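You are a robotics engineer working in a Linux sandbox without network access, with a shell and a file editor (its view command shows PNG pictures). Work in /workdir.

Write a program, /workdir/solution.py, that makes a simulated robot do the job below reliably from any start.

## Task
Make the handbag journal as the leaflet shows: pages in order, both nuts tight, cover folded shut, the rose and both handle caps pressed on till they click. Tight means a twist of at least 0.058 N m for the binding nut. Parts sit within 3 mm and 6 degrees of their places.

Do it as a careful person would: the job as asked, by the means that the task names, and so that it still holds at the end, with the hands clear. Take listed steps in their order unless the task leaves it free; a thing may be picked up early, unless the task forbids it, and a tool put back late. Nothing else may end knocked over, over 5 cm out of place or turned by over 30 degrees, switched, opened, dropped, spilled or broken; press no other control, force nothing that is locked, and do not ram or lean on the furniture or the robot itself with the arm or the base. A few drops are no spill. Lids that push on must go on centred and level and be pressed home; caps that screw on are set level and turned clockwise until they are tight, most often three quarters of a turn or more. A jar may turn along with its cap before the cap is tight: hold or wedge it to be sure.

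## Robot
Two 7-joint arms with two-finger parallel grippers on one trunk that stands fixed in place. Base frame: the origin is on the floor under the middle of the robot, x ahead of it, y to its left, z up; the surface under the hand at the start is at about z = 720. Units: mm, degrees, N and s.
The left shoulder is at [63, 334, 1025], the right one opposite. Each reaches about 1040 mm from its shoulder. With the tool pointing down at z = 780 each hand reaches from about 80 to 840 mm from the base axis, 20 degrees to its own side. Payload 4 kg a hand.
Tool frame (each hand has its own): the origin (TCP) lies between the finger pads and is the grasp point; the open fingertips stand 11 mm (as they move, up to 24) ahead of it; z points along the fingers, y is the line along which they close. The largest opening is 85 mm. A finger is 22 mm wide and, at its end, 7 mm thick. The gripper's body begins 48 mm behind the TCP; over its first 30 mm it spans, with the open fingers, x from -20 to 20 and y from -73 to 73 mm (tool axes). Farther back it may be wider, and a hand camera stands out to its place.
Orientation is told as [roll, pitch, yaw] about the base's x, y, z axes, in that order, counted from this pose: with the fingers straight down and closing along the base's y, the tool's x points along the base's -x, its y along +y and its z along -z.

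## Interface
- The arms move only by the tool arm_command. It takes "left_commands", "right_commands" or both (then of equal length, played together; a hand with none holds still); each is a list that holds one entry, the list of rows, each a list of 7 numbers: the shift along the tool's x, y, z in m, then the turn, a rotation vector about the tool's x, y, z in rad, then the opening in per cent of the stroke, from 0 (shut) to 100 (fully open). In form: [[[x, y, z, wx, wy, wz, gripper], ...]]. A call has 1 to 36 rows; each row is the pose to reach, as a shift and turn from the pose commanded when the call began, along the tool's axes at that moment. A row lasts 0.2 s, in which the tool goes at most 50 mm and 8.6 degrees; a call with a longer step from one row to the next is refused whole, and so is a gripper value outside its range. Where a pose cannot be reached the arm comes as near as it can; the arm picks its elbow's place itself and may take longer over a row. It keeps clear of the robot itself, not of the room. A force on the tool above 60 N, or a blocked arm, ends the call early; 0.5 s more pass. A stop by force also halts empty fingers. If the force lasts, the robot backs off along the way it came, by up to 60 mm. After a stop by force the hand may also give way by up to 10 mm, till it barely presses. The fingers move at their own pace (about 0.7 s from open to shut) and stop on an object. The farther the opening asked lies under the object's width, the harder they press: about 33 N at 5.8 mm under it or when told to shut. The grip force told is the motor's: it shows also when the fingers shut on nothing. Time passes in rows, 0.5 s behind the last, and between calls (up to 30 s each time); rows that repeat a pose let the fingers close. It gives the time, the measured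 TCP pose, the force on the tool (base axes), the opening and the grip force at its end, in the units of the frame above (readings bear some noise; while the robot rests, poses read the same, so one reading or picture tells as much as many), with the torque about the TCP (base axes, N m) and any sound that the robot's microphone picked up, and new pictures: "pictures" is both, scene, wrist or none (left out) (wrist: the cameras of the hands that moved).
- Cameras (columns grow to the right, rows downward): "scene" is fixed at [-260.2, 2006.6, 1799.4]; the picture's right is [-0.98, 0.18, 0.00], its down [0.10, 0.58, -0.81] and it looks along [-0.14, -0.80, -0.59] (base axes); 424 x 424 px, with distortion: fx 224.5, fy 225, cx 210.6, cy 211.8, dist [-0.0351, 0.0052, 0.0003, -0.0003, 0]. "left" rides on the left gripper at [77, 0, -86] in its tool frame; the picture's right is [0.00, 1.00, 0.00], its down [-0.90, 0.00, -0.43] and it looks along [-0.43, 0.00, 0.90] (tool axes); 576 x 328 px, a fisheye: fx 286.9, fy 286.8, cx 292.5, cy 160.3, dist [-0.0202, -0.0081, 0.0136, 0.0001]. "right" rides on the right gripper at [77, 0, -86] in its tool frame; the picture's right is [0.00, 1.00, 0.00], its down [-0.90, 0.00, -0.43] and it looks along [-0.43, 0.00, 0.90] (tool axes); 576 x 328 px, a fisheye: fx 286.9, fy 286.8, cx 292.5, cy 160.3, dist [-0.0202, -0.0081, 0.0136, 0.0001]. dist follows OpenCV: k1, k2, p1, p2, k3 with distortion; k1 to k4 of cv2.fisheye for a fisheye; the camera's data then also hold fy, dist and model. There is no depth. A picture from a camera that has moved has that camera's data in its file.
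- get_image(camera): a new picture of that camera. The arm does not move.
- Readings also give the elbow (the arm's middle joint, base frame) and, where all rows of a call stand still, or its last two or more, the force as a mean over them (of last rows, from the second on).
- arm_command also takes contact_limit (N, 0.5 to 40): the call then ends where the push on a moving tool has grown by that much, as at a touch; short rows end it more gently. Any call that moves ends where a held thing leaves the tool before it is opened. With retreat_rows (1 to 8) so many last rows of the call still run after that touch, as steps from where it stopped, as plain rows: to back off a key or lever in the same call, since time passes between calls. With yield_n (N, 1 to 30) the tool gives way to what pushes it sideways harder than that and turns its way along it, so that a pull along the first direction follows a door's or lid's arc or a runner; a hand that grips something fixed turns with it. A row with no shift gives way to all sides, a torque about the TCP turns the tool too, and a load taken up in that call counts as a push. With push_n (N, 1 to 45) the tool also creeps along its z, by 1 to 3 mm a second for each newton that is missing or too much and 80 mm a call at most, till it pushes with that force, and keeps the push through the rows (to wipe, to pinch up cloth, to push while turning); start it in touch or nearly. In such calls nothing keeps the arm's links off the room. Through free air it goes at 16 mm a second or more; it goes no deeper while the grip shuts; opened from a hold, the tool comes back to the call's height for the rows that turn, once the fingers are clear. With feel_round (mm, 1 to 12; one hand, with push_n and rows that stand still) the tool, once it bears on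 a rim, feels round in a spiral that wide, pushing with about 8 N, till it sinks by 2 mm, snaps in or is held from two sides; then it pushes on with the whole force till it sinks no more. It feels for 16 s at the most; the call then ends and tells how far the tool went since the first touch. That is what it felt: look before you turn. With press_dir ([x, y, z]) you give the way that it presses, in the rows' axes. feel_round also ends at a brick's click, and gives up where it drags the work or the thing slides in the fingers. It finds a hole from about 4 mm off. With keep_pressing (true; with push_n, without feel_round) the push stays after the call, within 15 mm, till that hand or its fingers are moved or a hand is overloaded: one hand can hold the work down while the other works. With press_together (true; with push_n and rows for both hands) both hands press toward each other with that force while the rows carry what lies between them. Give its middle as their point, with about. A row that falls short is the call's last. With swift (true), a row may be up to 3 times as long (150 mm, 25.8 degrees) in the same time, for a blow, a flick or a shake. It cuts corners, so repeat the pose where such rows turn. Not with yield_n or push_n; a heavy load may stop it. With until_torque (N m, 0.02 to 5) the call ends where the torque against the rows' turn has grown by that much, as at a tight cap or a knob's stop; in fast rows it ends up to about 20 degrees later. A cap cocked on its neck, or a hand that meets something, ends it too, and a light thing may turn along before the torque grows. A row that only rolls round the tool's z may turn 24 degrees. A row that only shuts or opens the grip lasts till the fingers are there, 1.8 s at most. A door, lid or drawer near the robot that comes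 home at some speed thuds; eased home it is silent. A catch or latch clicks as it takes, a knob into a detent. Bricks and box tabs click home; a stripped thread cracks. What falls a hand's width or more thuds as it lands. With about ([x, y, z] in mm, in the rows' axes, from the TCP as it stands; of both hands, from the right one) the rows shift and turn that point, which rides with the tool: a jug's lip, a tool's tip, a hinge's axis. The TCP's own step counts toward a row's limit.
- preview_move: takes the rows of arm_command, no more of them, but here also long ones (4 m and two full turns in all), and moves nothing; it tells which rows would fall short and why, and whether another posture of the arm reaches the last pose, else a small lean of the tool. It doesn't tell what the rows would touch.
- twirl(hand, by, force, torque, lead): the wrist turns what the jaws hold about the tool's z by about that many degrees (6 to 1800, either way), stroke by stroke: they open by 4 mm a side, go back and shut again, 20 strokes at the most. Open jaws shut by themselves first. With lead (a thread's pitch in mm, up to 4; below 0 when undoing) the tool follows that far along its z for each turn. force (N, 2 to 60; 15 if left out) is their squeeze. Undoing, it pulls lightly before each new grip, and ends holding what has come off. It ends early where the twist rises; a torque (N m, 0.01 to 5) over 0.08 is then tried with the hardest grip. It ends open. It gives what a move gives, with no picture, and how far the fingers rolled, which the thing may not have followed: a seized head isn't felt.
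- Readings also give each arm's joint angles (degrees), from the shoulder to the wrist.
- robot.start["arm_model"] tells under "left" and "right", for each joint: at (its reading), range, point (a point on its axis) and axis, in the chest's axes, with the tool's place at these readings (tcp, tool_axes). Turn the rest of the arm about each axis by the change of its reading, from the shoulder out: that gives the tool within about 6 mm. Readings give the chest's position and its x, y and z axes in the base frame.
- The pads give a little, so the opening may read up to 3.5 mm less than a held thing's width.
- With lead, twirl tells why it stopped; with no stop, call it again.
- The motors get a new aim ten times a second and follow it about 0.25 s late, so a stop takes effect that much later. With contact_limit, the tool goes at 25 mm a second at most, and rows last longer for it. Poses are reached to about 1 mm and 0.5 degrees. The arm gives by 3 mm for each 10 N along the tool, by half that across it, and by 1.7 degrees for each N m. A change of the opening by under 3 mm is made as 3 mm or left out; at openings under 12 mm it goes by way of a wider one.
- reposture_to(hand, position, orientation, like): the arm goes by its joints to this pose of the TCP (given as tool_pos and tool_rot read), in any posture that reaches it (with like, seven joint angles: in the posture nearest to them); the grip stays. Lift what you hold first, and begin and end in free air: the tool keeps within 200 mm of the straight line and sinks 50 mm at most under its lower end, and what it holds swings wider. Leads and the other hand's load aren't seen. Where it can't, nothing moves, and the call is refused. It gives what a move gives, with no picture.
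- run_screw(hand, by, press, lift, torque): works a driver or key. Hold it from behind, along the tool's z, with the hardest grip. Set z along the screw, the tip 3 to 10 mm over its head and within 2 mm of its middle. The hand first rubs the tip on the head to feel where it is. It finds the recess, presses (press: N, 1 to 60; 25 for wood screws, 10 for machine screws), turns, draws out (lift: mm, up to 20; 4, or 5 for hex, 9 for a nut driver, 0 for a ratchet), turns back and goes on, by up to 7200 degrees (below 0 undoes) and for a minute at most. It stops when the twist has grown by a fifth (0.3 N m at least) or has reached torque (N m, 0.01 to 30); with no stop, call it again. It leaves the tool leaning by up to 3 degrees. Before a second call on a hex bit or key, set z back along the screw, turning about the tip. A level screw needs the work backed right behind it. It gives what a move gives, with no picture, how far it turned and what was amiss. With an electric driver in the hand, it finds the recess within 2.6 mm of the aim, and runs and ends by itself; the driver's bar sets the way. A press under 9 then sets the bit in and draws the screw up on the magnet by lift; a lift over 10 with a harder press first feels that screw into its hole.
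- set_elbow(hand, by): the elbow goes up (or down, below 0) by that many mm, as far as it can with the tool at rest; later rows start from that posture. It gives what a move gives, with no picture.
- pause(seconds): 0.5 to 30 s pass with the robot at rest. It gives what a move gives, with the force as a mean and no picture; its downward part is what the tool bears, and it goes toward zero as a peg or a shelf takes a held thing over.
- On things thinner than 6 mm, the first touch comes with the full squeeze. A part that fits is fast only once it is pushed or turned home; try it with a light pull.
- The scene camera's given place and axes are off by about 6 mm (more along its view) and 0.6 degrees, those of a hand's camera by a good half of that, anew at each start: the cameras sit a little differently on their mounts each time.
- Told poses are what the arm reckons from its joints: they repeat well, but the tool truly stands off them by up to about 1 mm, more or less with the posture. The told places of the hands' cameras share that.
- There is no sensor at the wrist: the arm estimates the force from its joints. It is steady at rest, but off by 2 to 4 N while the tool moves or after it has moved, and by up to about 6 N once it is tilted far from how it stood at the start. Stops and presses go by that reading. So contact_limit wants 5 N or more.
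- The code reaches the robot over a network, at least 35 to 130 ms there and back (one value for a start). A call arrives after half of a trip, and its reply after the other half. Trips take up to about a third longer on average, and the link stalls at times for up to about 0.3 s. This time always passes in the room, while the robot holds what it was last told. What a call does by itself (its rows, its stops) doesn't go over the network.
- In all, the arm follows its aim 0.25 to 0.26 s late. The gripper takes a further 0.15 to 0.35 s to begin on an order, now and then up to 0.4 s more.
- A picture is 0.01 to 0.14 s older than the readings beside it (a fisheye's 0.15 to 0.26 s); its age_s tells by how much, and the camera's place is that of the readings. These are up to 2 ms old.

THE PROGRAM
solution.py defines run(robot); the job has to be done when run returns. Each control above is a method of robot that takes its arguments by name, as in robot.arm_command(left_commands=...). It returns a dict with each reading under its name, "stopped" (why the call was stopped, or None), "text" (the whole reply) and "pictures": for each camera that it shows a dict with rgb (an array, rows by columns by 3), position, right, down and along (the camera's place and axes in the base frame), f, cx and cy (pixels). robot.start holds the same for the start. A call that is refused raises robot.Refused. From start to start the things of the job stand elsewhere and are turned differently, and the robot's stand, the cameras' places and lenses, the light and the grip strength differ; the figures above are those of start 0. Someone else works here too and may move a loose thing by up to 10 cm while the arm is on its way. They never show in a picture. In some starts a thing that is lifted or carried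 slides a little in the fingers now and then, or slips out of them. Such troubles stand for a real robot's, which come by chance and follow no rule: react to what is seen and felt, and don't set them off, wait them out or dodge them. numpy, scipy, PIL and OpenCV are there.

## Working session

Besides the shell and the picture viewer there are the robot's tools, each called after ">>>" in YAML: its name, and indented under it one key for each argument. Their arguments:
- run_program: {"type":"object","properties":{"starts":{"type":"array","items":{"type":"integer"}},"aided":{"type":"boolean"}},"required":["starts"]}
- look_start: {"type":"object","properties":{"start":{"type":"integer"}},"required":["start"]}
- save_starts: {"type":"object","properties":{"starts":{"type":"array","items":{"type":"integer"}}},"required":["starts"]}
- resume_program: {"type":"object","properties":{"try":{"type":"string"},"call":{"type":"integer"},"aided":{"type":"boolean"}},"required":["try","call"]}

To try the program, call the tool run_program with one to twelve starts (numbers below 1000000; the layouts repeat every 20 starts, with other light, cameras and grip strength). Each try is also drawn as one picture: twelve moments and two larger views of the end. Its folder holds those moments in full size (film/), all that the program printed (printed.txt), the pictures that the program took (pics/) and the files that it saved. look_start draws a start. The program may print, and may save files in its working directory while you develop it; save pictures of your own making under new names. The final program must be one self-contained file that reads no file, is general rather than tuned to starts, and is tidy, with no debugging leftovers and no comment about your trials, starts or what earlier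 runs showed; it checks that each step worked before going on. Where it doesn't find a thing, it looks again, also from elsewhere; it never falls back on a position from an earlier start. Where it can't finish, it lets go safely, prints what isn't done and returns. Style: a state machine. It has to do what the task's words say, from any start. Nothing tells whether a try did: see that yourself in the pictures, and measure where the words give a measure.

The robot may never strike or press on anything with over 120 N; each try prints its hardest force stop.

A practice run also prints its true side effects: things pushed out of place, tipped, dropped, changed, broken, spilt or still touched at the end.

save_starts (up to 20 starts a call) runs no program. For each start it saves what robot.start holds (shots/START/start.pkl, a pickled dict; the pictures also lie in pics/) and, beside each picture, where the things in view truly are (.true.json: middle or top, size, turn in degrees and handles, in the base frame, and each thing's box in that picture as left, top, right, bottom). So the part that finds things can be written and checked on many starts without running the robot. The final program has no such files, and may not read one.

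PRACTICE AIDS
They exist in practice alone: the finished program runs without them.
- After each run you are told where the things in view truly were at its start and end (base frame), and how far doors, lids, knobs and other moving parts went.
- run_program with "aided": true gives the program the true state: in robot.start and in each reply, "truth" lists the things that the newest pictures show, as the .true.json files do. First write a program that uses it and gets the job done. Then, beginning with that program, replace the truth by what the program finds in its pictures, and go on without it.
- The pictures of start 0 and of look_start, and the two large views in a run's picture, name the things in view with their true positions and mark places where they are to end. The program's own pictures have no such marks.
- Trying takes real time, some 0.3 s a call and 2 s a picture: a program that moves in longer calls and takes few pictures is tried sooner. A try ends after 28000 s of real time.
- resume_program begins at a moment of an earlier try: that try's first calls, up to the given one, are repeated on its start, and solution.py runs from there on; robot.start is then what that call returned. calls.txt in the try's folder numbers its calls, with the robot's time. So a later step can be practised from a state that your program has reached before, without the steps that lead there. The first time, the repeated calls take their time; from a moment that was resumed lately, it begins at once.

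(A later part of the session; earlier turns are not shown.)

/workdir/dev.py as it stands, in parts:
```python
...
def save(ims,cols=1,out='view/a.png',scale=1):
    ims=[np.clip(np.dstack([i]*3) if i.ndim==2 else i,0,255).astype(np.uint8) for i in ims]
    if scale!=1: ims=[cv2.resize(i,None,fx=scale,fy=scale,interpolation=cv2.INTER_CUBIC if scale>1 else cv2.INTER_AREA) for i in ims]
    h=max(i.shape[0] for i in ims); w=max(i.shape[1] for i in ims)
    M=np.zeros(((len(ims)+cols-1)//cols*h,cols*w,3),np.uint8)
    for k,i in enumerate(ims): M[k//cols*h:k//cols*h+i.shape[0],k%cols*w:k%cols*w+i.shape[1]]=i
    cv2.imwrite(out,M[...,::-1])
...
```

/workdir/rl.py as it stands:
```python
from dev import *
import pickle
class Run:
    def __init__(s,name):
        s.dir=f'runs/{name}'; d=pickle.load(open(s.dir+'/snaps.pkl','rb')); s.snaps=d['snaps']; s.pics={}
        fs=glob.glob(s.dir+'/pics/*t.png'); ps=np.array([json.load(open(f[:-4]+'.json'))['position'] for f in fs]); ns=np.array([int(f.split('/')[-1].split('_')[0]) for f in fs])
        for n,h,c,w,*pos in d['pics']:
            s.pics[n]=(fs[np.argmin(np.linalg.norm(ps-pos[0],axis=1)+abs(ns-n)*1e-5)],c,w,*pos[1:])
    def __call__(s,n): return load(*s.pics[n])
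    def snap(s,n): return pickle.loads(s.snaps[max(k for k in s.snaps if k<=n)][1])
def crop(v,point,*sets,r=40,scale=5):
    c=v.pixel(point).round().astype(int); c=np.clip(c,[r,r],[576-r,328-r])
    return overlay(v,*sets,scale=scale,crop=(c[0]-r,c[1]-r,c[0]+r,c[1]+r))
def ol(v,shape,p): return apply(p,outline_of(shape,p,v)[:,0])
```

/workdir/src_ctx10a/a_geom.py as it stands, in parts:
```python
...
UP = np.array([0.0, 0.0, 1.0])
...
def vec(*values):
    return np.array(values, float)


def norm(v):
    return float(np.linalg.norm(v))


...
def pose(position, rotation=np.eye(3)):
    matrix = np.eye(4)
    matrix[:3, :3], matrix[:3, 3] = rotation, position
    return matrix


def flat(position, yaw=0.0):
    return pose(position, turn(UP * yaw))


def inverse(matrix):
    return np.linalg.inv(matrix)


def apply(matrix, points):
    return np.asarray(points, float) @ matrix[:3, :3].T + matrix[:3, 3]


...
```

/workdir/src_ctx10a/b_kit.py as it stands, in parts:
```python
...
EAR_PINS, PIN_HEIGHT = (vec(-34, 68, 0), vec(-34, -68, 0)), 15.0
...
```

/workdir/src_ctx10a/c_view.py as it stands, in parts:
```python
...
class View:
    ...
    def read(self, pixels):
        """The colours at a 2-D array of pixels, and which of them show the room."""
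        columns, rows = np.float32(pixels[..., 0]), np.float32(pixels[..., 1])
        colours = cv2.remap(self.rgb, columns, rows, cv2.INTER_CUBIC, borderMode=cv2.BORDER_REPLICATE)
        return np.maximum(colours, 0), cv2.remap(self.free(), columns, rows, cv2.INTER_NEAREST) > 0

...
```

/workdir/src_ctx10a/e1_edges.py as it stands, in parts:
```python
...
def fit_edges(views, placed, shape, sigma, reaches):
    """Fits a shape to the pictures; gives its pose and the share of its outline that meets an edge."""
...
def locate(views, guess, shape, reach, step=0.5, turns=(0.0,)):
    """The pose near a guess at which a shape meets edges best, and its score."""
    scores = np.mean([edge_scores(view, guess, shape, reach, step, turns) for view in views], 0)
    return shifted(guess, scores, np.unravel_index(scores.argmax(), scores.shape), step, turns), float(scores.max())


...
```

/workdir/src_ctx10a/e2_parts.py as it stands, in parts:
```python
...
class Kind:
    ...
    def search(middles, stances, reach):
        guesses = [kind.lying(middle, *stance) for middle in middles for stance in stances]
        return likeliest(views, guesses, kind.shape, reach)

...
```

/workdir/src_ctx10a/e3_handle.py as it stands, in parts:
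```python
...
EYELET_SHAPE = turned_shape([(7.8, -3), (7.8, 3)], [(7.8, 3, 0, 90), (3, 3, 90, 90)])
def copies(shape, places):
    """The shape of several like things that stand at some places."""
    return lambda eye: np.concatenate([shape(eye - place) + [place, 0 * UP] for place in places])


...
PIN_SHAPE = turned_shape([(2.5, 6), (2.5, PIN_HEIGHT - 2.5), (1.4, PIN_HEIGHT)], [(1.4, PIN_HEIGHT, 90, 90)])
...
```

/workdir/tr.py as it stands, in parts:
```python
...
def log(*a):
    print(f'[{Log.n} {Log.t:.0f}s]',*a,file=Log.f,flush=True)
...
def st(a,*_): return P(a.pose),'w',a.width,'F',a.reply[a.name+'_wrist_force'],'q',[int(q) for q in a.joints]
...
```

```bash
cd /workdir; cat > t_caps.py <<'E'
import glob,re,sys
for d in sorted(glob.glob('runs/03[23]*')):
    L=open(d+'/log.txt').read().split('\n'); on=False; out=[]
    for l in L:
        if '== ' in l: on='PRESS_CAPS' in l or 'LAY_HANDLE' in l or 'CHECK' in l or 'PRESS_ROSE' in l; st=l.split('== ')[1][:9]
        if '== ' in l and on: out.append('|'+st[-3:])
        if on and 'fit_bag' in l:
            m=re.search(r'V(\d+) \(\[(.*?), (.*?), .*?\], (.*?), .*?-> (None|\(\[(.*?), (.*?), .*?\], (.*?),)',l)
            out.append(f"V{m[1]}:None" if m[5]=='None' else f"V{m[1]}:{float(m[6])-float(m[2]):.1f},{float(m[7])-float(m[3]):.1f},{float(m[8])-float(m[4]):.1f}")
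        if on and 'first touch' in l: out.append('FEEL'+re.search(r'touch: (\[.*?\])',l)[1])
    print(d[-3:],' '.join(out)[:420])
E
python3 t_caps.py
```

```text
200 |ROS V424:4.2,-0.2,0.7 |NDL V437:1.2,-1.1,-0.1 |NDL V454:0.4,0.3,-0.1 |CAP V469:-0.6,-0.5,0.2 |CAP V503:1.6,1.7,-1.5 FEEL[-2.2, -2.8, -7.3] |CAP |rea V525:-1.3,1.1,1.2
201 |ROS V684:6.8,-2.2,0.9 |NDL V697:0.5,-0.5,-0.2 |NDL V714:-0.4,-0.1,0.2 |CAP V729:None V731:0.4,0.6,0.3 |CAP V767:3.1,0.7,-0.6 |CAP |rea V775:-0.5,0.5,1.6
202 |ROS V574:3.3,-1.2,0.2 |NDL V586:1.3,-0.7,0.1 |NDL V603:0.2,-0.3,0.0 |CAP V618:-0.2,0.3,0.3 |CAP V640:0.6,0.0,-0.6 |CAP |rea V660:1.4,0.8,0.3
203 |ROS V519:1.9,1.0,0.3 |NDL V533:0.7,-0.4,-0.2 |NDL V551:0.1,0.1,0.0 |CAP V566:-0.5,-0.2,0.3 |CAP V588:1.2,0.2,-1.0 |CAP |rea V599:-0.8,0.7,0.4 |CAP |CAP |CAP |CAP |CAP |CAP |CAP |CAP
204 |ROS V415:3.4,0.5,-0.1 |NDL V439:1.0,-0.9,0.2 |NDL V456:-0.1,0.0,0.0 |CAP V471:0.3,-0.1,0.5 |CAP V494:-0.5,1.3,-0.7 |CAP |rea V504:-0.1,-0.5,0.3
205 |ROS V446:4.0,-0.1,0.0 |NDL V458:1.2,-0.3,0.3 |NDL V475:-0.1,0.1,0.0 |CAP V491:-0.1,0.0,0.2 |CAP V516:0.4,-0.3,-0.3 |CAP |rea V525:0.6,0.5,0.4
206 |ROS V387:3.8,-0.5,-0.4 |NDL V400:-0.2,-1.1,0.7 |NDL V417:0.4,0.4,0.1 |CAP V432:-0.5,0.1,0.7 |CAP V468:None V470:1.3,1.4,-0.8 |CAP |rea V492:1.0,1.2,0.1
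207 |ROS V377:2.3,-1.3,0.5 |NDL V390:0.9,-0.3,-0.6 |NDL V407:0.1,0.3,0.6 |CAP V422:-0.3,-0.5,0.3 |CAP |CAP |CAP |CAP |CAP |CAP |CAP V558:1.4,0.0,-0.7 |CAP |rea V578:0.8,1.5,0.4
208 |ROS V354:3.0,-0.8,0.1 |NDL V367:0.4,-0.9,0.5 |NDL V384:0.3,0.2,0.0 |CAP V399:0.2,0.0,-0.1 |CAP V433:1.7,0.9,-1.1 |CAP |rea V442:0.6,1.6,1.0
209 |ROS V402:4.2,0.2,0.4 |NDL V424:1.0,-0.8,0.0 |NDL V442:0.1,0.3,0.0 |NDL V460:-0.3,-0.3,-0.1 |NDL V470:0.4,0.1,0.0 |NDL V487:-0.4,0.2,0.2 |CAP V502:0.1,-0.5,0.2 |CAP V535:2.9,1.5,-1.4 |CAP |rea V555:0.6,1.0,0.8
210 |ROS V395:1.5,-1.2,0.3 |NDL V408:0.9,-0.5,0.0 |NDL V425:0.4,-0.4,-0.1 |CAP V440:-0.2,0.1,0.2 |CAP V465:None V467:-0.9,-2.4,-1.6 |CAP |rea V479:-1.6,0.8,1.1
211 |ROS V413:3.6,-0.3,0.2 |NDL V426:0.3,-1.1,0.3 |NDL V443:0.1,-0.1,0.0 |CAP V458:0.3,0.5,0.3 |CAP |CAP V524:1.1,0.7,-1.2 |CAP |rea V544:1.0,1.3,0.4
212 |ROS V375:4.3,-0.7,0.3 |NDL V388:0.1,-0.5,0.3 |NDL V405:0.6,-0.5,-0.1 |CAP V420:0.4,0.2,0.0 |CAP V445:1.0,-0.9,-1.3 |CAP |rea V454:-0.3,0.7,-0.2
213 |ROS V350:5.0,-0.4,0.7 |NDL V362:-0.2,-0.6,0.0 |NDL V379:0.1,0.1,0.0 |CAP V394:-0.2,-0.1,0.2 |CAP V428:0.6,-0.3,-1.9 |CAP |rea V447:1.5,2.1,0.3
214 |ROS V376:5.4,-0.2,0.6 |NDL V389:0.9,-0.8,-0.3 |NDL V406:0.4,-0.3,0.1 |CAP V421:None V423:0.1,-0.1,0.0 |CAP V447:1.0,-0.1,-0.8 |CAP |rea V458:-0.6,-0.3,0.4
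215 |ROS V374:1.7,-0.8,0.6 |NDL V397:1.1,-1.6,-0.6 |NDL V414:0.0,0.0,0.1 |CAP V429:0.2,0.3,0.2 |CAP V454:0.8,0.9,-0.9 |CAP |rea V463:-0.2,0.7,0.6
216 |ROS V518:6.6,-2.1,1.0 |NDL V530:1.2,-1.2,-0.3 |NDL V547:0.3,-0.1,0.1 |CAP V563:-0.3,0.3,0.1 |CAP V613:2.1,0.6,-0.1 |CAP |rea V632:0.7,-0.1,1.0
217 |ROS V377:4.9,-0.2,0.4 |NDL V401:2.1,-1.0,0.3 |NDL V418:0.4,0.0,0.1 |CAP V433:0.2,0.2,0.0 |CAP V461:0.8,0.4,-1.0 |CAP |rea V482:0.6,1.6,0.7
218 |ROS V392:5.9,-1.5,0.3 |NDL V405:-0.9,-0.9,0.5 |NDL V422:0.6,-0.2,0.0 |CAP V437:None V439:-2.6,1.4,0.3 FEEL[-0.7, -7.1, -8.6] V447:None V449:None V450:None V451:None |CAP |CAP |CAP |CAP V538:None V540:None V541:44.4,-41.0,-2.7 V542:None |CAP |CAP |CAP V619:None V621:None V622:None V623:None
219 |ROS V362:4.2,-1.4,0.5 |NDL V385:1.6,-1.0,0.2 |NDL V402:0.1,0.0,0.0 |CAP V417:0.4,-0.2,0.1 |CAP V450:1.3,1.2,-0.2 |CAP |rea V470:2.1,1.5,0.4
220 |ROS V479:6.0,-0.3,-0.1 |NDL V490:-0.7,0.0,0.4 |NDL V507:0.1,0.3,-0.1 |CAP V523:-0.1,-0.5,0.2 |CAP V557:1.8,1.5,-0.4 |CAP |rea V566:-0.4,0.2,0.1
221 |ROS V454:5.3,1.2,0.4 |NDL V467:0.5,-0.6,0.1 |NDL V484:0.2,-0.4,0.0 |CAP |CAP |CAP |CAP |CAP |CAP |CAP |CAP
222 |ROS V400:3.4,-0.9,0.3 |NDL V414:0.5,-1.1,0.0 |NDL V431:0.4,0.0,0.1 |CAP V446:0.1,0.2,-0.3 |CAP V482:0.5,0.0,-0.7 |CAP |rea V491:-1.0,-0.1,0.8
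223 |ROS V387:3.0,-0.6,-0.3 |NDL V409:0.7,-0.9,0.3 |NDL V426:-0.4,0.1,-0.1 |CAP V441:0.2,-0.1,0.2 |CAP V465:0.0,-0.2,-1.2 |CAP |rea V475:0.4,0.4,0.7
```

```bash
cd /workdir; cat src/e1_edges.py; cat src/e2_parts.py
```

```text
# ---------------------------------------------------------------- outlines
# An outline is an array of points, each with its edge's direction, in a thing's own frame.
# A shape is a function that gives the outline as it is seen from an eye point in that frame.

def segment(a, b, step=3.0):
    points = np.linspace(a, b, max(2, int(norm(np.subtract(b, a)) / step)))
    return np.stack([points, np.tile(unit(np.subtract(b, a)), (len(points), 1))], 1)


def circle(centre, radius, count=20):
    return np.array([(centre + radius * toward(angle), toward(angle + 90))
                     for angle in np.arange(count) * 360 / count])


def rectangle(length, width, corner=5.0, step=3.0):
    x, y = length / 2, width / 2
    return np.concatenate([segment((side * x, corner - y, 0), (side * x, y - corner, 0), step) for side in (1, -1)]
                          + [segment((corner - x, side * y, 0), (x - corner, side * y, 0), step) for side in (1, -1)])


def silhouette(points, eye, count):
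    """The outline of the convex body that some points span."""
    local = (points - eye) @ turn(swing(UP, unit(points.mean(0) - eye + 1e-6)))
    image = np.float32(local[:, :2] / local[:, 2:] * 1000)
    hull = cv2.convexHull(image, returnPoints=False).ravel()
    hull = np.r_[hull, hull[0]]
    run = np.r_[0, np.cumsum(np.linalg.norm(np.diff(image[hull], axis=0), axis=1))]
    ends = [np.stack([np.interp((np.arange(count) + part) / count * run[-1], run, axis)
                      for axis in points[hull].T], 1) for part in (0.3, 0.7)]
    return np.stack([(ends[0] + ends[1]) / 2, unit(ends[1] - ends[0])], 1)


def turned_shape(profile, creases):
    """The shape of a round part from its profile (radius, height) and the creases on it.

    A crease is a circle's radius and height, then the elevations of the normals on its two sides.
    """
    body = np.concatenate([circle(UP * z, radius, 48)[:, 0] for radius, z in profile])
    rings = np.concatenate([circle(UP * z, radius) for radius, z, *_ in creases])
    slopes = np.radians(np.repeat([crease[2:] for crease in creases], 20, axis=0))[..., None]
    normals = np.cross(rings[:, 1], UP)[:, None] * np.cos(slopes) + UP * np.sin(slopes)

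    def shape(eye):
        return np.concatenate([silhouette(body, eye, 40), rings[(normals @ unit(eye) > 0.15).all(1)]])

    return shape


def outline_of(shape, placed, view):
    return shape(apply(inverse(placed), view.position))


def edge_marks(view, placed, outline, reach):
    """For the points of an outline, the nearest strong step of colour across it.

    Gives which points are in sight, which have such a step, its pixel and the pixel direction across it.
    """
    points = apply(placed, outline[:, 0])
    pixels = view.pixel(points)
    along = unit(view.pixel(points + 0.3 * outline[:, 1] @ placed[:3, :3].T) - pixels)
    across = along[:, ::-1] * [1, -1]
    reach = max(1.2, reach * view.focal[0] / norm(points.mean(0) - view.position))
    offsets = np.arange(-reach - 1.5, reach + 1.6, 0.3)
    colours, seen = view.read(pixels[:, None] + across[:, None] * offsets[:, None])
    step = np.linalg.norm(ndimage.gaussian_filter1d(colours, 2.0, axis=1, order=1), axis=2) / 0.3
    crests = step * (step == ndimage.maximum_filter1d(step, 3, axis=1))
    best = np.argmax((crests * np.exp(-(offsets / reach) ** 2))[:, 4:-4], axis=1) + 4
    rows = np.arange(len(step))
    found = pixels + across * (offsets[best] + 0.3 * vertex(*(step[rows, best + k] for k in (-1, 0, 1))))[:, None]
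    seen = seen[:, 3:-3].all(1)
    return seen, seen & (crests[rows, best] > 3), found, across


def fit_edges(views, placed, shape, sigma, reaches):
    """Fits a shape to the pictures; gives its pose and the share of its outline that meets an edge."""
    for reach in reaches:
        outlines = [outline_of(shape, placed, view) for view in views]
        marks = [edge_marks(view, placed, outline, reach) for view, outline in zip(views, outlines)]

        def errors(guess):
            return np.concatenate([((view.pixel(apply(guess, outline[:, 0])) - pixels) * across).sum(1)[valid]
                                   for view, outline, (_, valid, pixels, across) in zip(views, outlines, marks)])

        if len(errors(placed)) < 8:
            return placed, 0.0
        placed = adjust(placed, errors, sigma)
    return placed, float((abs(errors(placed)) < 1.0).sum() / sum(mark[0].sum() for mark in marks))


def edge_scores(view, guess, shape, reach, step, turns=(0.0,)):
    """How well a shape meets edges at each level shift from a guess and each turn about the upright."""
    outline = outline_of(shape, guess, view)
    centre, height = guess[:3, 3], apply(guess, outline[:, 0]).mean(0)
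    points, ahead = (view.on_plane(view.pixel(apply(guess, outline[:, 0] + k * outline[:, 1])), height) - centre
                     for k in (0, 0.3))
    across = np.degrees(np.arctan2(*(ahead - points).T[1::-1])) + 90
    far = int(reach / step)
    size = step * (np.ceil(np.linalg.norm(points[:, :2], axis=1).max() / step) + far + 1)
    colours, seen = view.sample(plane_grid(-size, size, -size, size, step) + [*centre[:2], height[2]])
    along_x, along_y = np.gradient(blur(colours, 0.8), axis=(0, 1))
    slopes = [np.linalg.norm(along_x * c + along_y * s, axis=2) for c, s, _ in map(toward, range(0, 180, 15))]
    edges = [np.where(seen, (slopes[k] - slopes[k - 6]) / (slopes[k] + slopes[k - 6] + 6), 0.1) for k in range(12)]
    scores = np.zeros((len(turns), 2 * far + 1, 2 * far + 1), np.float32)
    for score, angle in zip(scores, turns):
        cells = np.round((points @ turn(UP * angle).T + size) / step).astype(int) - far
        for (i, j, _), k in zip(cells, np.round((across + angle) / 15).astype(int) % 12):
            score += edges[k][i:i + 2 * far + 1, j:j + 2 * far + 1]
    return scores / len(points)


def shifted(guess, scores, cell, step, turns=(0.0,)):
    """The pose that a cell of edge_scores stands for."""
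    shift = (vec(cell[1], cell[2], 0) - vec(1, 1, 0) * (scores.shape[1] // 2)) * step
    return pose(guess[:3, 3] + shift, turn(UP * turns[cell[0]]) @ guess[:3, :3])


def locate(views, guess, shape, reach, step=0.5, turns=(0.0,)):
    """The pose near a guess at which a shape meets edges best, and its score."""
    scores = np.mean([edge_scores(view, guess, shape, reach, step, turns) for view in views], 0)
    return shifted(guess, scores, np.unravel_index(scores.argmax(), scores.shape), step, turns), float(scores.max())


def likeliest(views, guesses, shape, reach):
    """The pose near any of some guesses at which a shape meets edges best."""
    return max((locate(views, guess, shape, reach) for guess in guesses), key=lambda fit: fit[1])[0]


# ---------------------------------------------------------------- finding the pages

PAGE_EDGE = rectangle(PAGE_WIDTH, PAGE_LENGTH)
PAGE_RINGS = np.concatenate([circle(hole, PAGE_HOLE_RADIUS) for hole in PAGE_HOLES])
PAGE_OUTLINE = np.concatenate([PAGE_EDGE, PAGE_RINGS])
PAGE_STRIP = plane_grid(13, 24, -26, 26, 1)


def fit_page(view, page, sigma=ON_LEVEL, reach=6.0):
    """A page's pose near a guess, or None."""
    page, _ = locate([view], page, lambda eye: PAGE_OUTLINE, reach, 0.5, np.arange(-reach, reach + 0.1, 0.75))
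    page, met = fit_edges([view], page, lambda eye: PAGE_OUTLINE, sigma, (1.2, 0.8, 0.8))
    return page if met > 0.55 and locate([view], page, lambda eye: PAGE_EDGE, 0.5)[1] > 0.27 else None


def page_colour(view, page):
    """The colour of a page's plain binding strip."""
    return np.median(view.sample(apply(page, PAGE_STRIP))[0], (0, 1))


def spot_pages(view, z, tilt):
    """What looks like a page near a height, tilted by up to about so much: (quality, pose, colour) for each."""
    turns, centre = np.arange(0, 180, 3.0), flat((*view.position[:2], z))
    scores = edge_scores(view, centre, lambda eye: PAGE_EDGE, view.position[2] - z, 2.0, turns)
    pages = []
    for i, j in peaks(scores.max(0), 5, 0.3)[:25]:
        guess = shifted(centre, scores, (scores[:, i, j].argmax(), i, j), 2.0, turns)
        guess, met = fit_edges([view], guess, lambda eye: PAGE_EDGE, (30, 30, 8, tilt, tilt, 30), (3, 2, 1.5, 1.0))
        ends = locate([view], guess, lambda eye: PAGE_EDGE[abs(PAGE_EDGE[:, 1, 0]) > 0.5], 1.0, 1.0)[1]
        for page in (guess, guess @ flat((0, 0, 0), 180)):
            holes = locate([view], page, lambda eye: PAGE_RINGS, 1.5)[1]
            if min(holes, ends, met) > 0.42 and view.sample(apply(page, PAGE_STRIP))[1].all():
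                pages.append((holes + ends + met, page, page_colour(view, page)))
    return pages


def distinct(finds, spacing):
    """The best of (quality, pose, ...) finds that lie closer together than a spacing."""
    kept = []
    for find in sorted(finds, key=lambda find: -find[0]):
        if all(norm((find[1] - other[1])[:2, 3]) > spacing for other in kept):
            kept.append(find)
    return kept


def tint(colour):
    """A colour's hue and strength, in a form that shade and glare change little."""
    steps = -np.diff(colour) / np.max(colour)
    return steps * (0.5 + norm(steps)) / (0.05 + norm(steps))


def name_colours(colours, known, names):
    """Shares out the names among some colours by the known ones: {name: index of the colour}."""
    cost = [[norm(tint(colour) - tint(known[name])) ** 2 for colour in colours] for name in names]
    return {names[row]: column for row, column in zip(*linear_sum_assignment(np.reshape(cost, (len(names), -1))))}

# ---------------------------------------------------------------- finding nuts, rose and caps

def ring_mask(inner, outer, sector=None):
    """Weights for the mean over a ring of 1 mm cells, or over a sixth of it."""
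    cells = plane_grid(-22, 22, -22, 22, 1)
    radius = np.linalg.norm(cells, axis=2)
    mask = np.clip(outer + 0.5 - radius, 0, 1) * np.clip(radius - inner + 0.5, 0, 1)
    if sector is not None:
        mask *= np.degrees(np.arctan2(cells[..., 1], cells[..., 0])) % 360 // 60 == sector
    return mask / mask.sum()


def standout(image, core, inner, outer, spared=0):
    """How far a disc rises over the sectors of a ring round it, but for the highest few."""
    around = np.sort([correlate(image, ring_mask(inner, outer, k)) for k in range(6)], 0)
    return correlate(image, ring_mask(-1, core)) - around[-1 - spared]


def nut_clue(colours):
    """High at a grey thing with a dark hole, or, as a nut on its rim shows none, with edges all by itself."""
    body, light = correlate(colours, ring_mask(3.5, 6.5)), np.log(colours.sum(2) + 30)
    grey = np.ptp(body, axis=2) < 0.3 * (body.max(2) + 20)
    edges = np.linalg.norm(np.gradient(blur(light, 0.8)), axis=0)
    return np.maximum(standout(-light, 1.6, 4, 6), 5 * standout(edges, 7, 13, 19, 1)) * grey


def rose_clue(colours):
    pink = np.maximum(colours @ np.float32([1, -2, 1]), 0) / (colours.sum(2) + 60)
    return 10 * standout(pink, 12, 17, 21, 1) * (correlate(warmth(colours), ring_mask(-1, 11)) < 0.22)


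def goldness(colours):
    return (colours[..., 1] - colours[..., 2]) / (colours[..., 1:].sum(-1) + 30)


def cap_clue(colours):
    return 3 * standout(goldness(colours), 5, 10, 14, 1)


class Kind:
    """A kind of round part. Its frame: origin in the middle of its foot, z along its axis."""

    def __init__(self, name, profile, creases, clue, gold, clearance, squeeze):
        self.name, self.profile, self.clue, self.gold = name, np.array(profile, float), clue, gold
        self.clearance, self.squeeze = clearance, squeeze
        self.radius, self.height = self.profile.max(0)
        self.shape, self.rim = turned_shape(profile, creases), creases[0][1]

    def middle(self, part):
        return apply(part, UP * self.height / 2)

    def lying(self, middle, tilt, direction):
        return pose(middle, turn(toward(direction + 90) * tilt)) @ pose(-UP * self.height / 2)

    def flipped(self, part):
        """The part turned over, with its foot where its top rim was."""
        return part @ pose(UP * self.rim, turn((180, 0, 0)))

    def suits(self, views, point):
        """Whether the pictures show this kind's colour at a point."""
        colours = [view.sample(point + plane_grid(-4, 4, -4, 4, 1) @ view.frame[:3, :3].T)[0] for view in views]
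        return self.gold[0] < np.median(goldness(np.array(colours))) < self.gold[1]

    def lowest(self, part):
        """The height of the part's lowest point."""
        tilt = np.radians(tilt_of(part))
        return part[2, 3] + (self.profile @ (-np.sin(tilt), np.cos(tilt))).min()

    def hold(self, pitch, offset):
        """The tool's pose in the part's frame: pitched about the closing line, and offset from the axis."""
        slope = np.sin(np.radians(pitch))
        tip = vec(offset, 0, max(self.clearance - offset * slope, 1.2 + 11 * abs(slope)))
        return pose(tip, tool(0, (0, pitch, 0))) @ pose(-UP * finger_reach(2 * self.radius))


NUT = Kind("nut", [(6.2, 0), (7, 0.8), (7, 7.2), (6.2, 8)], [(2.5, 8, 90, 90), (2.5, 0, -90, -90)], nut_clue,
           gold=(-0.15, 0.15), clearance=1.5, squeeze=11)
ROSE = Kind("rose", [(11.9, 0), (11.9, 10.2), (11.2, 11)], [(1.6, 11, 90, 90), (2.5, 0, -90, -90)], rose_clue,
            gold=(-0.3, 0.1), clearance=2.5, squeeze=0)
CAP = Kind("cap", [(6.5, 0), (6.5, 10.2), (4.8, 11.1), (2.5, 11.8), (0.5, 12)],
           [(6.5, 10.2, 0, 60), (6.5, 0, 0, -90), (2.5, 0, -90, -90)], cap_clue,
           gold=(0.23, 1), clearance=3.0, squeeze=0)

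# How a part may lie: its axis's tilt and that tilt's direction. It stands, lies on its side, or leans on something.
ROUGH_STANCES = [(0, 0)] + [(90, direction) for direction in range(0, 180, 45)]
STANCES = ([(0, 0)], [(90, direction) for direction in range(0, 360, 15)],
           [(tilt, direction) for tilt in (22, 42, 66) for direction in range(0, 360, 30)])


def spot_parts(view, kind):
    """Places in a picture that may hold a part of a kind: (quality, pose) for each."""
    grid, colours, seen = view.overhead(BOARD_Z + 6, 1.0, 1.2)
    clue = kind.clue(colours) * ndimage.binary_erosion(seen, iterations=8)
    return [(clue[cell], pose(grid[cell])) for cell in peaks(clue, 8, 0.15)[:40] if kind.suits([view], grid[cell])]


def hole_in_foot(views, part):
    """Above 0 where the pictures show a dark hole in a part's foot, below 0 where they show none."""
    cells = plane_grid(-5, 5, -5, 5, 0.5)
    radius, depths = np.linalg.norm(cells, axis=2), []
    for view in views:
        colours, seen = view.sample(apply(part, cells))
        if unit(apply(inverse(part), view.position))[2] < -0.3 and seen.all():
            light = np.log(colours.sum(2) + 30)
            depths.append(np.median(light[(radius > 3.3) & (radius < 5)]) - np.percentile(light[radius < 2.5], 25))
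    return np.mean(depths) - 0.3 if depths else 0.0


def fit_part(views, kind, point):
    """A part's pose near a point of the first picture, however it lies, and how well it matches."""
    def search(middles, stances, reach):
        guesses = [kind.lying(middle, *stance) for middle in middles for stance in stances]
        return likeliest(views, guesses, kind.shape, reach)

    def refine(part):
        part, _ = fit_edges(views, part, kind.shape, (5, 5, 3, *[0 if level(part) else 5] * 3), (1.2, 0.8))
        return part, locate(views, part, kind.shape, 0.5)[1]

    def level(part):
        return abs(part[2, 2]) > 0.999

    def merit(fit):
        part, score = fit
        end = part[2, 2] if kind is NUT else hole_in_foot(views, part) - hole_in_foot(views, kind.flipped(part))
        return score + 0.04 * level(part) + (0.01 if kind is NUT else 0.15) * end

    ray = [views[0].on_plane(views[0].pixel(point), UP * z) for z in range(724, 776, 3)]
    middle = kind.middle(search(ray, ROUGH_STANCES, 3 + kind.radius // 2))
    parts = [search([middle + UP * rise for rise in (-3, -1.5, 0, 1.5, 3)], stances, 3) for stances in STANCES]
    return max((refine(end) for part in parts for end in (part, kind.flipped(part))), key=merit)


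def weakest_side(views, kind, part):
    """How well the worst quarter of a part's silhouette meets edges; a mere corner of something lacks one."""
    return np.median([min(locate([view], part, lambda eye: kind.shape(eye)[k:k + 10], 0.5)[1] for k in (0, 10, 20, 30))
                      for view in views])


def fit_held(view, kind, part):
    """A held part's pose near a guess, or None. The pads centre it, but it may sit anywhere along them."""
    across = view.hand[:3, 1]

    def centred(guess):
        return moved(guess, across * np.dot(view.hand[:3, 3] - guess[:3, 3], across))

    guesses = [moved(centred(part), np.cross(across, UP) * shift) for shift in np.arange(-4, 4.1, 0.25)]
    part = max(guesses, key=lambda guess: locate([view], guess, kind.shape, 0, 0.25)[1])
    part, met = fit_edges([view], part, kind.shape, (1, 1, 0, 0, 0, 0), (0.6,))
    return centred(part) if met > 0.6 else None


def nut_on_post(view, post):
    """The height over a post's base at which a picture shows a nut's foot, or None if it shows no nut."""
    score, height = max((locate([view], pose(post + UP * z), NUT.shape, 0.5)[1], z) for z in np.arange(12, 25, 0.25))
    return height if score > 0.3 else None


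def cap_on_pin(view, pin):
    """Whether a slanting picture shows a cap's dome over a pin's base."""
    def dome(eye):
        outline = CAP.shape(eye)
        return outline[outline[:, 0, 2] > 10]

    return locate([view], pose(pin + UP * CAP_HOME), dome, 2)[1] > 0.26


def clutter(view, z):
    """Where a level plane shows edges, or is out of sight: its points, and a value from 0 to 1 for each."""
    grid, colours, seen = view.overhead(z, 1.0, 0.8)
    slopes = np.linalg.norm(np.gradient(blur(np.log(colours + 20), 1.5), axis=(0, 1)), axis=(0, 3))
    return grid, np.where(seen, np.clip(slopes / 0.08 - 0.4, 0, 1), 0.3)


def obstacles(view, point):
    """The clutter round a point. Edges may be shadows, so a hue unlike that of the ground there counts for more."""
    grid, busy = clutter(view, point[2])
    distance = np.linalg.norm(grid - point, axis=2)
    colours = blur(view.sample(grid)[0], 1)
    hues = np.dstack([warmth(colours), redness(colours)])
    unlike = np.linalg.norm(hues - np.median(hues[(distance > 9) & (distance < 22)], 0), axis=2)
    return grid[distance < 45], (0.2 * busy + np.clip(unlike / 0.1 - 0.3, 0, 0.7))[distance < 45]
```

```bash
cd /workdir; cat > t_pins.py <<'E'
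from rl import *
import re,sys
def cases():
    for d in sorted(glob.glob('runs/03[23]*')):
        L=open(d+'/log.txt').read().split('\n'); r=None
        for i,l in enumerate(L):
            m=re.search(r'fit_held V(\d+) cap .*-> \(\[(.*?), (.*?), (.*?)\]',l)
            if m and 'fit_bag' in L[i+1]:
                k=re.search(r'V(\d+) \(\[(.*?), (.*?), (.*?)\], (.*?), .*?-> (None|\(\[(.*?), (.*?), .*?\], (.*?),)',L[i+1])
                r=r or Run(d[5:])
                prior=flat((float(k[2]),float(k[3]),float(k[4])),float(k[5]))
                post=None if k[6]=='None' else flat((float(k[7]),float(k[8]),float(k[4])),float(k[9]))
                cap=vec(float(m[2]),float(m[3]),float(m[4]))
                pin=min(EAR_PINS,key=lambda p:norm((apply(prior,p)-cap)[:2]))
                v=r(int(m[1]))
                end=None
                for l2 in L[i+2:i+14]:
                    e=re.search(r'right push 3 -> None \(\[(.*?), (.*?), (.*?)\]',l2)
                    if e: end=vec(*map(float,e.groups()))-v.hand[:3,3]+cap
                    if 'fit_held' in l2: break
                yield d[-3:],int(m[1]),v,prior,post,pin,end
if __name__=='__main__':
    ims=[]
    for s,n,v,prior,post,pin,end in cases():
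        if n>460 and s=='218': continue
        b=post if post is not None else prior
        p=b@pose(pin)
        im=crop(v,apply(p,UP*6),r=28,scale=3); 
        ims.append(im)
    save(ims[:48],10,1); print(len(ims))
E
python3 t_pins.py
```

```text
Traceback (most recent call last):
  File "/workdir/t_pins.py", line 30, in <module>
    save(ims[:48],10,1); print(len(ims))
    ~~~~^^^^^^^^^^^^^^^
  File "/workdir/dev.py", line 23, in save
    cv2.imwrite(out,M[...,::-1])
    ~~~~~~~~~~~^^^^^^^^^^^^^^^^^
cv2.error: OpenCV(4.12.0) :-1: error: (-5:Bad argument) in function 'imwrite'
> Overload resolution failed:
>  - Expected 'filename' to be a str or path-like object
>  - Expected 'filename' to be a str or path-like object
```

```bash
cd /workdir; cat dev.py; sed -i 's/save(ims\[:48\],10,1)/save(ims[:48],cols=10,scale=1)/' t_pins.py; python3 t_pins.py
```

```text
import glob,json,time,sys
exec(''.join(open(f).read() for f in sorted(glob.glob('/workdir/src/[a-e]*.py'))))
np.set_printoptions(suppress=True,linewidth=200,precision=2)
import pickle,re,functools
def campose(d):
    l,_,r=np.linalg.svd([d["right"],d["down"],d["along"]]); return pose(d["position"],(l@r).T)
@functools.lru_cache(None)
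def offset(s,h):
    st=pickle.load(open(f'shots/{s}/start.pkl','rb'))
    return (campose(st['pictures'][h])@inverse(CAMERA_MOUNT))[:3,3]-st[h+'_tool_pos']
def load(f,corr=np.zeros(7),width=85.,hand=None):
    d=json.load(open(f[:-4]+'.json')); d['rgb']=cv2.imread(f)[...,::-1].copy()
    if hand is None:
        hand=campose(d)@inverse(CAMERA_MOUNT); m=re.search(r'(?:start|shots/)(\d+)',f)
        if m and int(m[1])<20: hand=moved(hand,-offset(int(m[1]),f[:-4].split('_')[-1]))
    return View(d,hand,width,corr)
def save(ims,cols=1,out='view/a.png',scale=1):
    ims=[np.clip(np.dstack([i]*3) if i.ndim==2 else i,0,255).astype(np.uint8) for i in ims]
    if scale!=1: ims=[cv2.resize(i,None,fx=scale,fy=scale,interpolation=cv2.INTER_CUBIC if scale>1 else cv2.INTER_AREA) for i in ims]
    h=max(i.shape[0] for i in ims); w=max(i.shape[1] for i in ims)
    M=np.zeros(((len(ims)+cols-1)//cols*h,cols*w,3),np.uint8)
    for k,i in enumerate(ims): M[k//cols*h:k//cols*h+i.shape[0],k%cols*w:k%cols*w+i.shape[1]]=i
    cv2.imwrite(out,M[...,::-1])
def P(m): return None if m is None else (m[:3,3].round(2).tolist(),round(yaw_of(m),2),round(tilt_of(m),2))
def overlay(v,*sets,scale=3,crop=None):
    im=cv2.resize(np.clip(v.rgb,0,255).astype(np.uint8),None,fx=scale,fy=scale,interpolation=cv2.INTER_CUBIC)
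    for pts,col in zip(sets,((255,0,0),(0,0,255),(0,200,0),(255,0,255),(0,255,255))):
        for q in v.pixel(np.asarray(pts).reshape(-1,3)): cv2.circle(im,tuple(int(round(x)) for x in (q+.5)*scale-.5),1,col,-1)
    if crop is not None: im=im[crop[1]*scale:crop[3]*scale,crop[0]*scale:crop[2]*scale]
    return im
def pics(run,hand): return sorted(glob.glob(f'runs/{run}/pics/*{hand}.png'))
def toolpose(v): return v.hand
46
```

View /workdir/view/a.png

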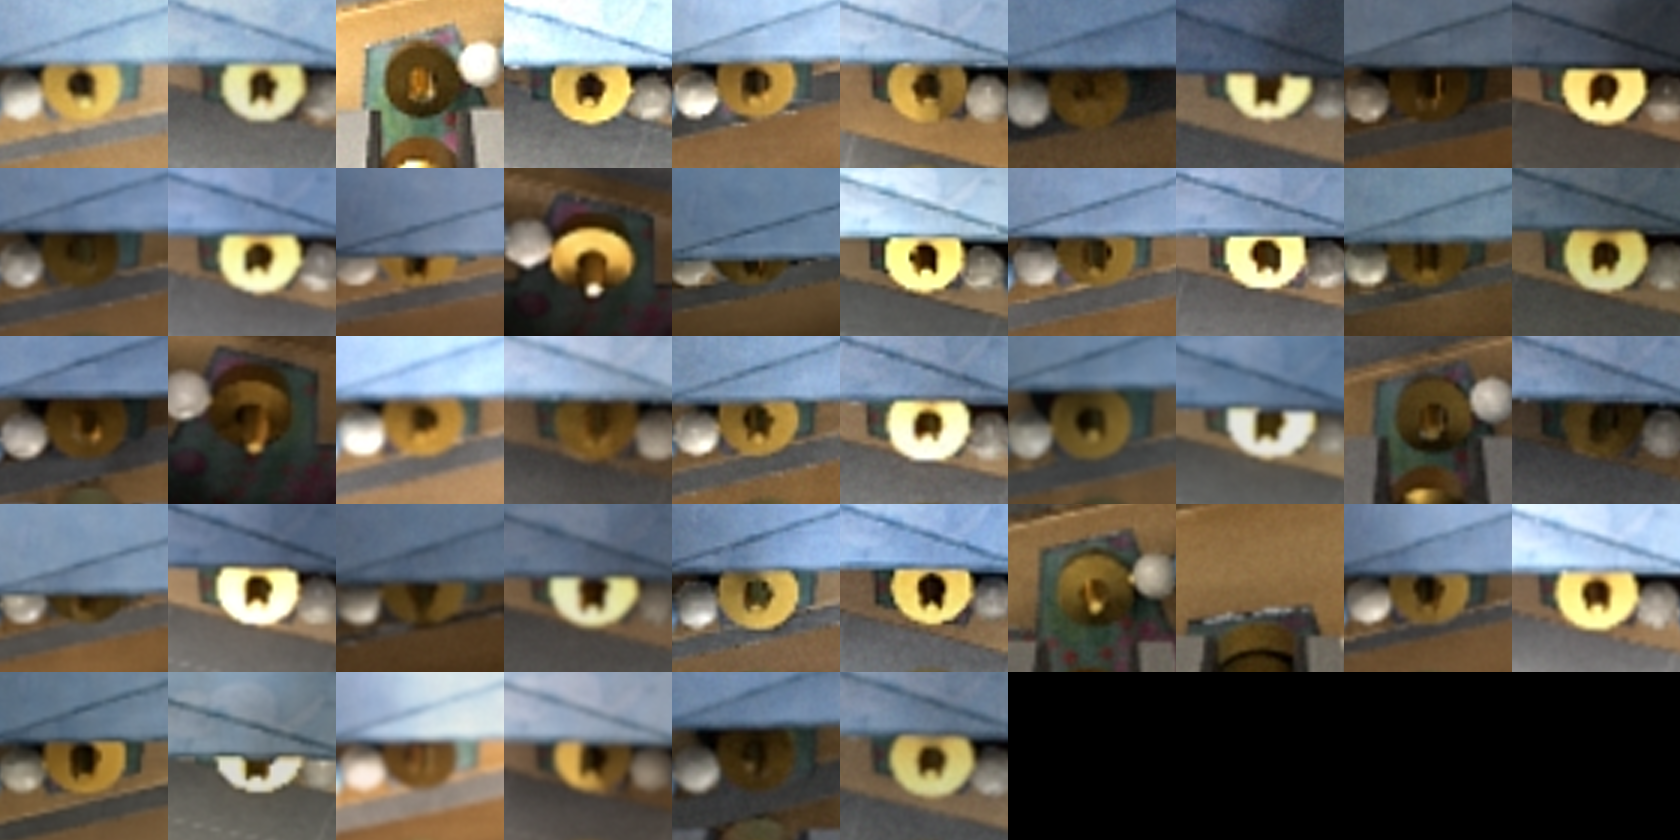

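```bash
cd /workdir; cat src/b_kit.py; cat > t_pins2.py <<'E'
from t_pins import *
def threaded_pin(pin):
    both=lambda eye: np.concatenate([copies(EYELET_SHAPE,[UP*3])(eye), PIN_SHAPE(eye)[::2]])
    def shape(eye):
        outline=both(eye)
        p=outline[:,0]+pin; e=eye+pin
        u,v,_=(p+(e-p)*((26-p[:,2])/(e[2]-p[:,2]))[:,None]).T
        return outline[abs(v)>np.interp(u,(-52,47),(50.6,76.9))]
    return shape
ims=[]
for s,n,v,prior,post,pin,end in cases():
    if n>445 and s=='218': continue
    sh=threaded_pin(pin)
    g=prior@pose(pin)
    p,sc=locate([v],g,sh,6,0.5)
    p2,met=fit_edges([v],p,sh,(3,3,0,0,0,0),(0.8,0.6))
    e=end if end is not None else g[:3,3]
    f=lambda m:(inverse(prior)@m)[:2,3]-apply(inverse(prior),e)[:2]
    print(s,n,'score %.2f met %.2f'%(sc,met),'prior',f(g).round(1),'bag',None if post is None else f(post@pose(pin)).round(1),'loc',f(p).round(1),'pin',f(p2).round(1))
    ims.append(crop(v,apply(p2,UP*6),ol(v,sh,p2),r=21,scale=4))
save(ims,cols=10)
E
python3 t_pins2.py
```

```text
# ---------------------------------------------------------------- the kit

TABLE_Z = 720.0
BOARD_Z = TABLE_Z + 6
BLOCK_Z = BOARD_Z + 8
BLOCK_SIZE = (231.0, 160.0)
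CARD = 1.6

# The cover's frame: origin on top of the back panel's middle, x toward the front panel.
SPINE_HINGE, SPINE_WIDTH, FRONT_LENGTH = 51.0, 26.0, 98.0
STRIP_HINGE, STRIP_WIDTH, FLAP_LENGTH = -51.0, 28.0, 58.0
HALF_OUTLINE = [(175, 50.5), (77, 76.5), (51, 76.5), (-18, 59), (-23.5, 76.5), (-43.5, 76.5),
                (-46, 51), (-79, 50), (-130, 47), (-137, 39)]
COVER_OUTLINE = np.array(HALF_OUTLINE + [(x, -y) for x, y in HALF_OUTLINE[::-1]], float)
FRONT_EYELET, FLAP_EYELET = 149.6, -107.6
CLASP_POST, CLASP_HEIGHT = vec(-22, 0, 0), 35.5
BINDING_POSTS, BINDING_HEIGHT = (vec(39, 35, 0), vec(39, -35, 0)), 22.5
EAR_PINS, PIN_HEIGHT = (vec(-34, 68, 0), vec(-34, -68, 0)), 15.0
EYELETS = (vec(FRONT_EYELET, 0, 0), vec(FLAP_EYELET, 0, 0))
POST_POINTS = [post + UP * z for posts, height in (([CLASP_POST], CLASP_HEIGHT), (BINDING_POSTS, BINDING_HEIGHT),
                                                   (EAR_PINS, PIN_HEIGHT))
               for post in posts for z in np.linspace(0, height + 3, 4)]
SEAT_ON_BLOCK = -17.0

# The print: a lattice of rings and daisies, laid out afresh on each panel (from x, to x, a ring).
PRINT_PITCH = 31.0
PRINT_PANELS = ((-137, -79, (-109.7, 11.15)), (-79, -51, (-51.0, 42.2)), (-51, 51, (-42.0, 46.9)),
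                (51, 77, (77.0, 16.6)), (77, 175, (82.9, 47.6)))

# A page's frame: origin on top of its middle, x toward the holes.
PAGE_COLOURS = {"kraft": (215, 170, 112), "yellow": (229, 200, 90), "green": (128, 201, 154),
                "cream": (246, 242, 223), "pink": (251, 199, 212)}
PAGE_ORDER = ("kraft", "yellow", "green", "cream", "pink")
PAGE_WIDTH, PAGE_LENGTH, PAGE_THICK = 54.0, 112.0, 3.0
PAGE_HOLES, PAGE_HOLE_RADIUS = (vec(18, 35, 0), vec(18, -35, 0)), 3.1
PAGE_SEAT = 21.0
PAGE_Z = BLOCK_Z + PAGE_THICK

# The handle's frame: origin midway between its eyelets' centres, x away from its arc.
HANDLE_RADIUS, HANDLE_LEG, EYELET_THICK = 68.0, 30.0, 6.0
BEAD_RADIUS, BEAD_PITCH = 4.5, 9.2
HANDLE_APEX = vec(-HANDLE_RADIUS - HANDLE_LEG, 0, 0)
HANDLE_SEAT = flat((EAR_PINS[0][0], 0, EYELET_THICK / 2))

# Heights of a part's foot over the back panel.
NUT_LOOSE, NUT_TIGHT, ROSE_HOME, CAP_HOME = 19.0, 15.0, 28.3, 6.0
NUT_PITCH = 0.8

200 469 score 0.45 met 0.93 prior [-0.3 -0.5] bag [-0.5  0.1] loc [-0.7  0.6] pin [-1.1  0.5]
200 503 score 0.47 met 0.86 prior [-2.1 -0.7] bag [ 1.2 -1.6] loc [-0.3 -2.4] pin [-0.3 -1.9]
201 729 score 0.39 met 0.74 prior [-1.5  2.2] bag None loc [-1.   1.7] pin [-1.3  1.9]
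201 767 score 0.50 met 0.88 prior [-1.3  2.8] bag [-0.1  0.1] loc [-0.5 -0.2] pin [-0.5  0. ]
202 618 score 0.41 met 0.95 prior [-1.2  1.1] bag [-0.6  1.1] loc [-0.2  1.6] pin [-0.5  1.7]
202 640 score 0.37 met 0.87 prior [-0.9  0.2] bag [-0.2  0. ] loc [-0.4  0.2] pin [-0.6  0.4]
203 566 score 0.15 met 0.71 prior [ 0.2 -0.8] bag [ 0.4 -0.4] loc [ 4.2 -1.8] pin [ 4.5 -2.4]
203 588 score 0.50 met 0.74 prior [-1.9  1.5] bag [-0.6  0.9] loc [-1.5  1. ] pin [-1.7  0.7]
204 471 score 0.21 met 0.68 prior [-1.   0.9] bag [-0.5  0.3] loc [ 4.5 -0.2] pin [5.  0.5]
204 494 score 0.56 met 0.84 prior [-1.4 -0.9] bag [ 0.8 -0. ] loc [-0.3  0.1] pin [-0.4  0.1]
205 491 score 0.22 met 0.73 prior [-0.8  1.3] bag [-0.6  1.3] loc [-1.3  1.8] pin [-1.4  1.5]
205 516 score 0.51 met 0.77 prior [-0.2  1. ] bag [-0.1  0.8] loc [-1.2  1. ] pin [-1.   1.1]
206 432 score 0.23 met 0.74 prior [-0.3  5.8] bag [0.6 5.9] loc [-0.3  5.8] pin [-0.2  5.9]
206 468 score 0.40 met 0.84 prior [-2.8  2. ] bag None loc [-1.3 -0. ] pin [-1.5  0.2]
207 422 score 0.19 met 0.71 prior [0.5 0.4] bag [0.3 0.6] loc [-0.5  0.5] pin [-0.9  0.7]
207 558 score 0.50 met 0.89 prior [-0.4  0.4] bag [ 0.4 -0.6] loc [ 0.6 -0.2] pin [0.3 0.2]
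208 399 score 0.32 met 0.74 prior [0.  0.7] bag [-0.1  0.6] loc [0.5 0.7] pin [0.3 0.6]
208 433 score 0.51 met 0.90 prior [-3.   2.1] bag [-0.8  1. ] loc [-1.5  1.1] pin [-1.6  0.9]
209 502 score 0.32 met 0.72 prior [-0.   1.5] bag [-0.3  1.3] loc [-1.   1.1] pin [-0.8  1.2]
209 535 score 0.55 met 0.86 prior [-3.5  3.4] bag [-0.4  1.3] loc [-2.   0.8] pin [-2.1  1.2]
210 440 score 0.16 met 0.51 prior [-1.   1.3] bag [-0.7  1.4] loc [4.5 1.1] pin [4.5 1.3]
210 465 score 0.31 met 0.86 prior [ 0.1 -2.3] bag None loc [-0.9 -0.8] pin [-1.  -0.7]
211 458 score 0.35 met 0.84 prior [0.  1.1] bag [0.9 0.6] loc [1.5 0.5] pin [1.4 0.8]
211 524 score 0.22 met 0.61 prior [-2.5  1.7] bag [-0.4  1.3] loc [-1.5  0.2] pin [-1.3 -0.5]
212 420 score 0.42 met 0.84 prior [-1.5  2.1] bag [-1.3  1.7] loc [-1.5  2.1] pin [-1.4  2. ]
212 445 score 0.55 met 0.82 prior [-1.7 -0.3] bag [-1.  -0.5] loc [-1.7  0.2] pin [-1.6  0.4]
213 394 score 0.37 met 0.84 prior [-1.   1.3] bag [-0.8  1.4] loc [-1.5  1.3] pin [-1.4  1.5]
213 428 score 0.49 met 0.66 prior [-1.5 -2.8] bag [ 0.4 -2.3] loc [-1.  -2.3] pin [-1.2 -1.9]
214 421 score 0.31 met 0.87 prior [0.6 0.8] bag None loc [-0.4  0.3] pin [-0.1  0.2]
214 447 score 0.24 met 0.73 prior [-0.8  0.6] bag [0.  0.1] loc [-0.8 -0.4] pin [-0.9 -0.4]
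215 429 score 0.18 met 0.82 prior [-1.   0.9] bag [-0.4  0.6] loc [-1.  -0.1] pin [-0.8  0.5]
215 454 score 0.53 met 0.90 prior [-2.5  0.1] bag [-0.5 -0.1] loc [-1.5 -0.4] pin [-1.6 -0.3]
216 563 score 0.21 met 0.66 prior [-0.7  1.5] bag [-0.3  1.7] loc [-0.2  1.5] pin [-0.3  1.3]
216 613 score 0.53 met 0.79 prior [-1.1  2. ] bag [-0.5 -0.1] loc [-1.2  0.5] pin [-1.1  0.3]
217 433 score 0.45 met 0.85 prior [-0.5  0.6] bag [-0.3  0.4] loc [-0.5  0.1] pin [-0.3 -0.3]
217 461 score 0.51 met 0.89 prior [-3.   1.9] bag [-1.5  1.7] loc [-2.5  1.4] pin [-2.5  1.2]
218 437 score 0.31 met 0.83 prior [ 4.8 -2.3] bag None loc [ 4.9 -1.8] pin [ 4.8 -2.1]
219 417 score 0.39 met 0.81 prior [-1.1  1.6] bag [-1.2  1.2] loc [-1.1  1.1] pin [-1.1  1.3]
219 450 score 0.51 met 0.93 prior [-2.2  2.8] bag [-0.8  1.6] loc [-1.2  1.8] pin [-1.1  2.2]
220 523 score 0.44 met 0.89 prior [0.1 1.4] bag [-0.2  1.4] loc [0.1 1.4] pin [-0.2  1.6]
220 557 score 0.47 met 0.70 prior [-2.   1.1] bag [-0.2 -0.5] loc [-0.6 -0.5] pin [-1.  -0.5]
222 446 score 0.25 met 0.64 prior [-0.   0.1] bag [-0.2  0.2] loc [-0.   0.1] pin [-0.2  0.5]
222 482 score 0.36 met 0.81 prior [-1.8  0.5] bag [-1.   0.4] loc [-1.8  0.5] pin [-1.7  0.1]
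223 441 score 0.19 met 0.84 prior [0.2 0.7] bag [0.3 0.4] loc [-0.3  1.2] pin [-0.3  1.1]
223 465 score 0.55 met 0.91 prior [-1.2  0.1] bag [0.  0.8] loc [-1.2  1.1] pin [-1.1  1. ]
```

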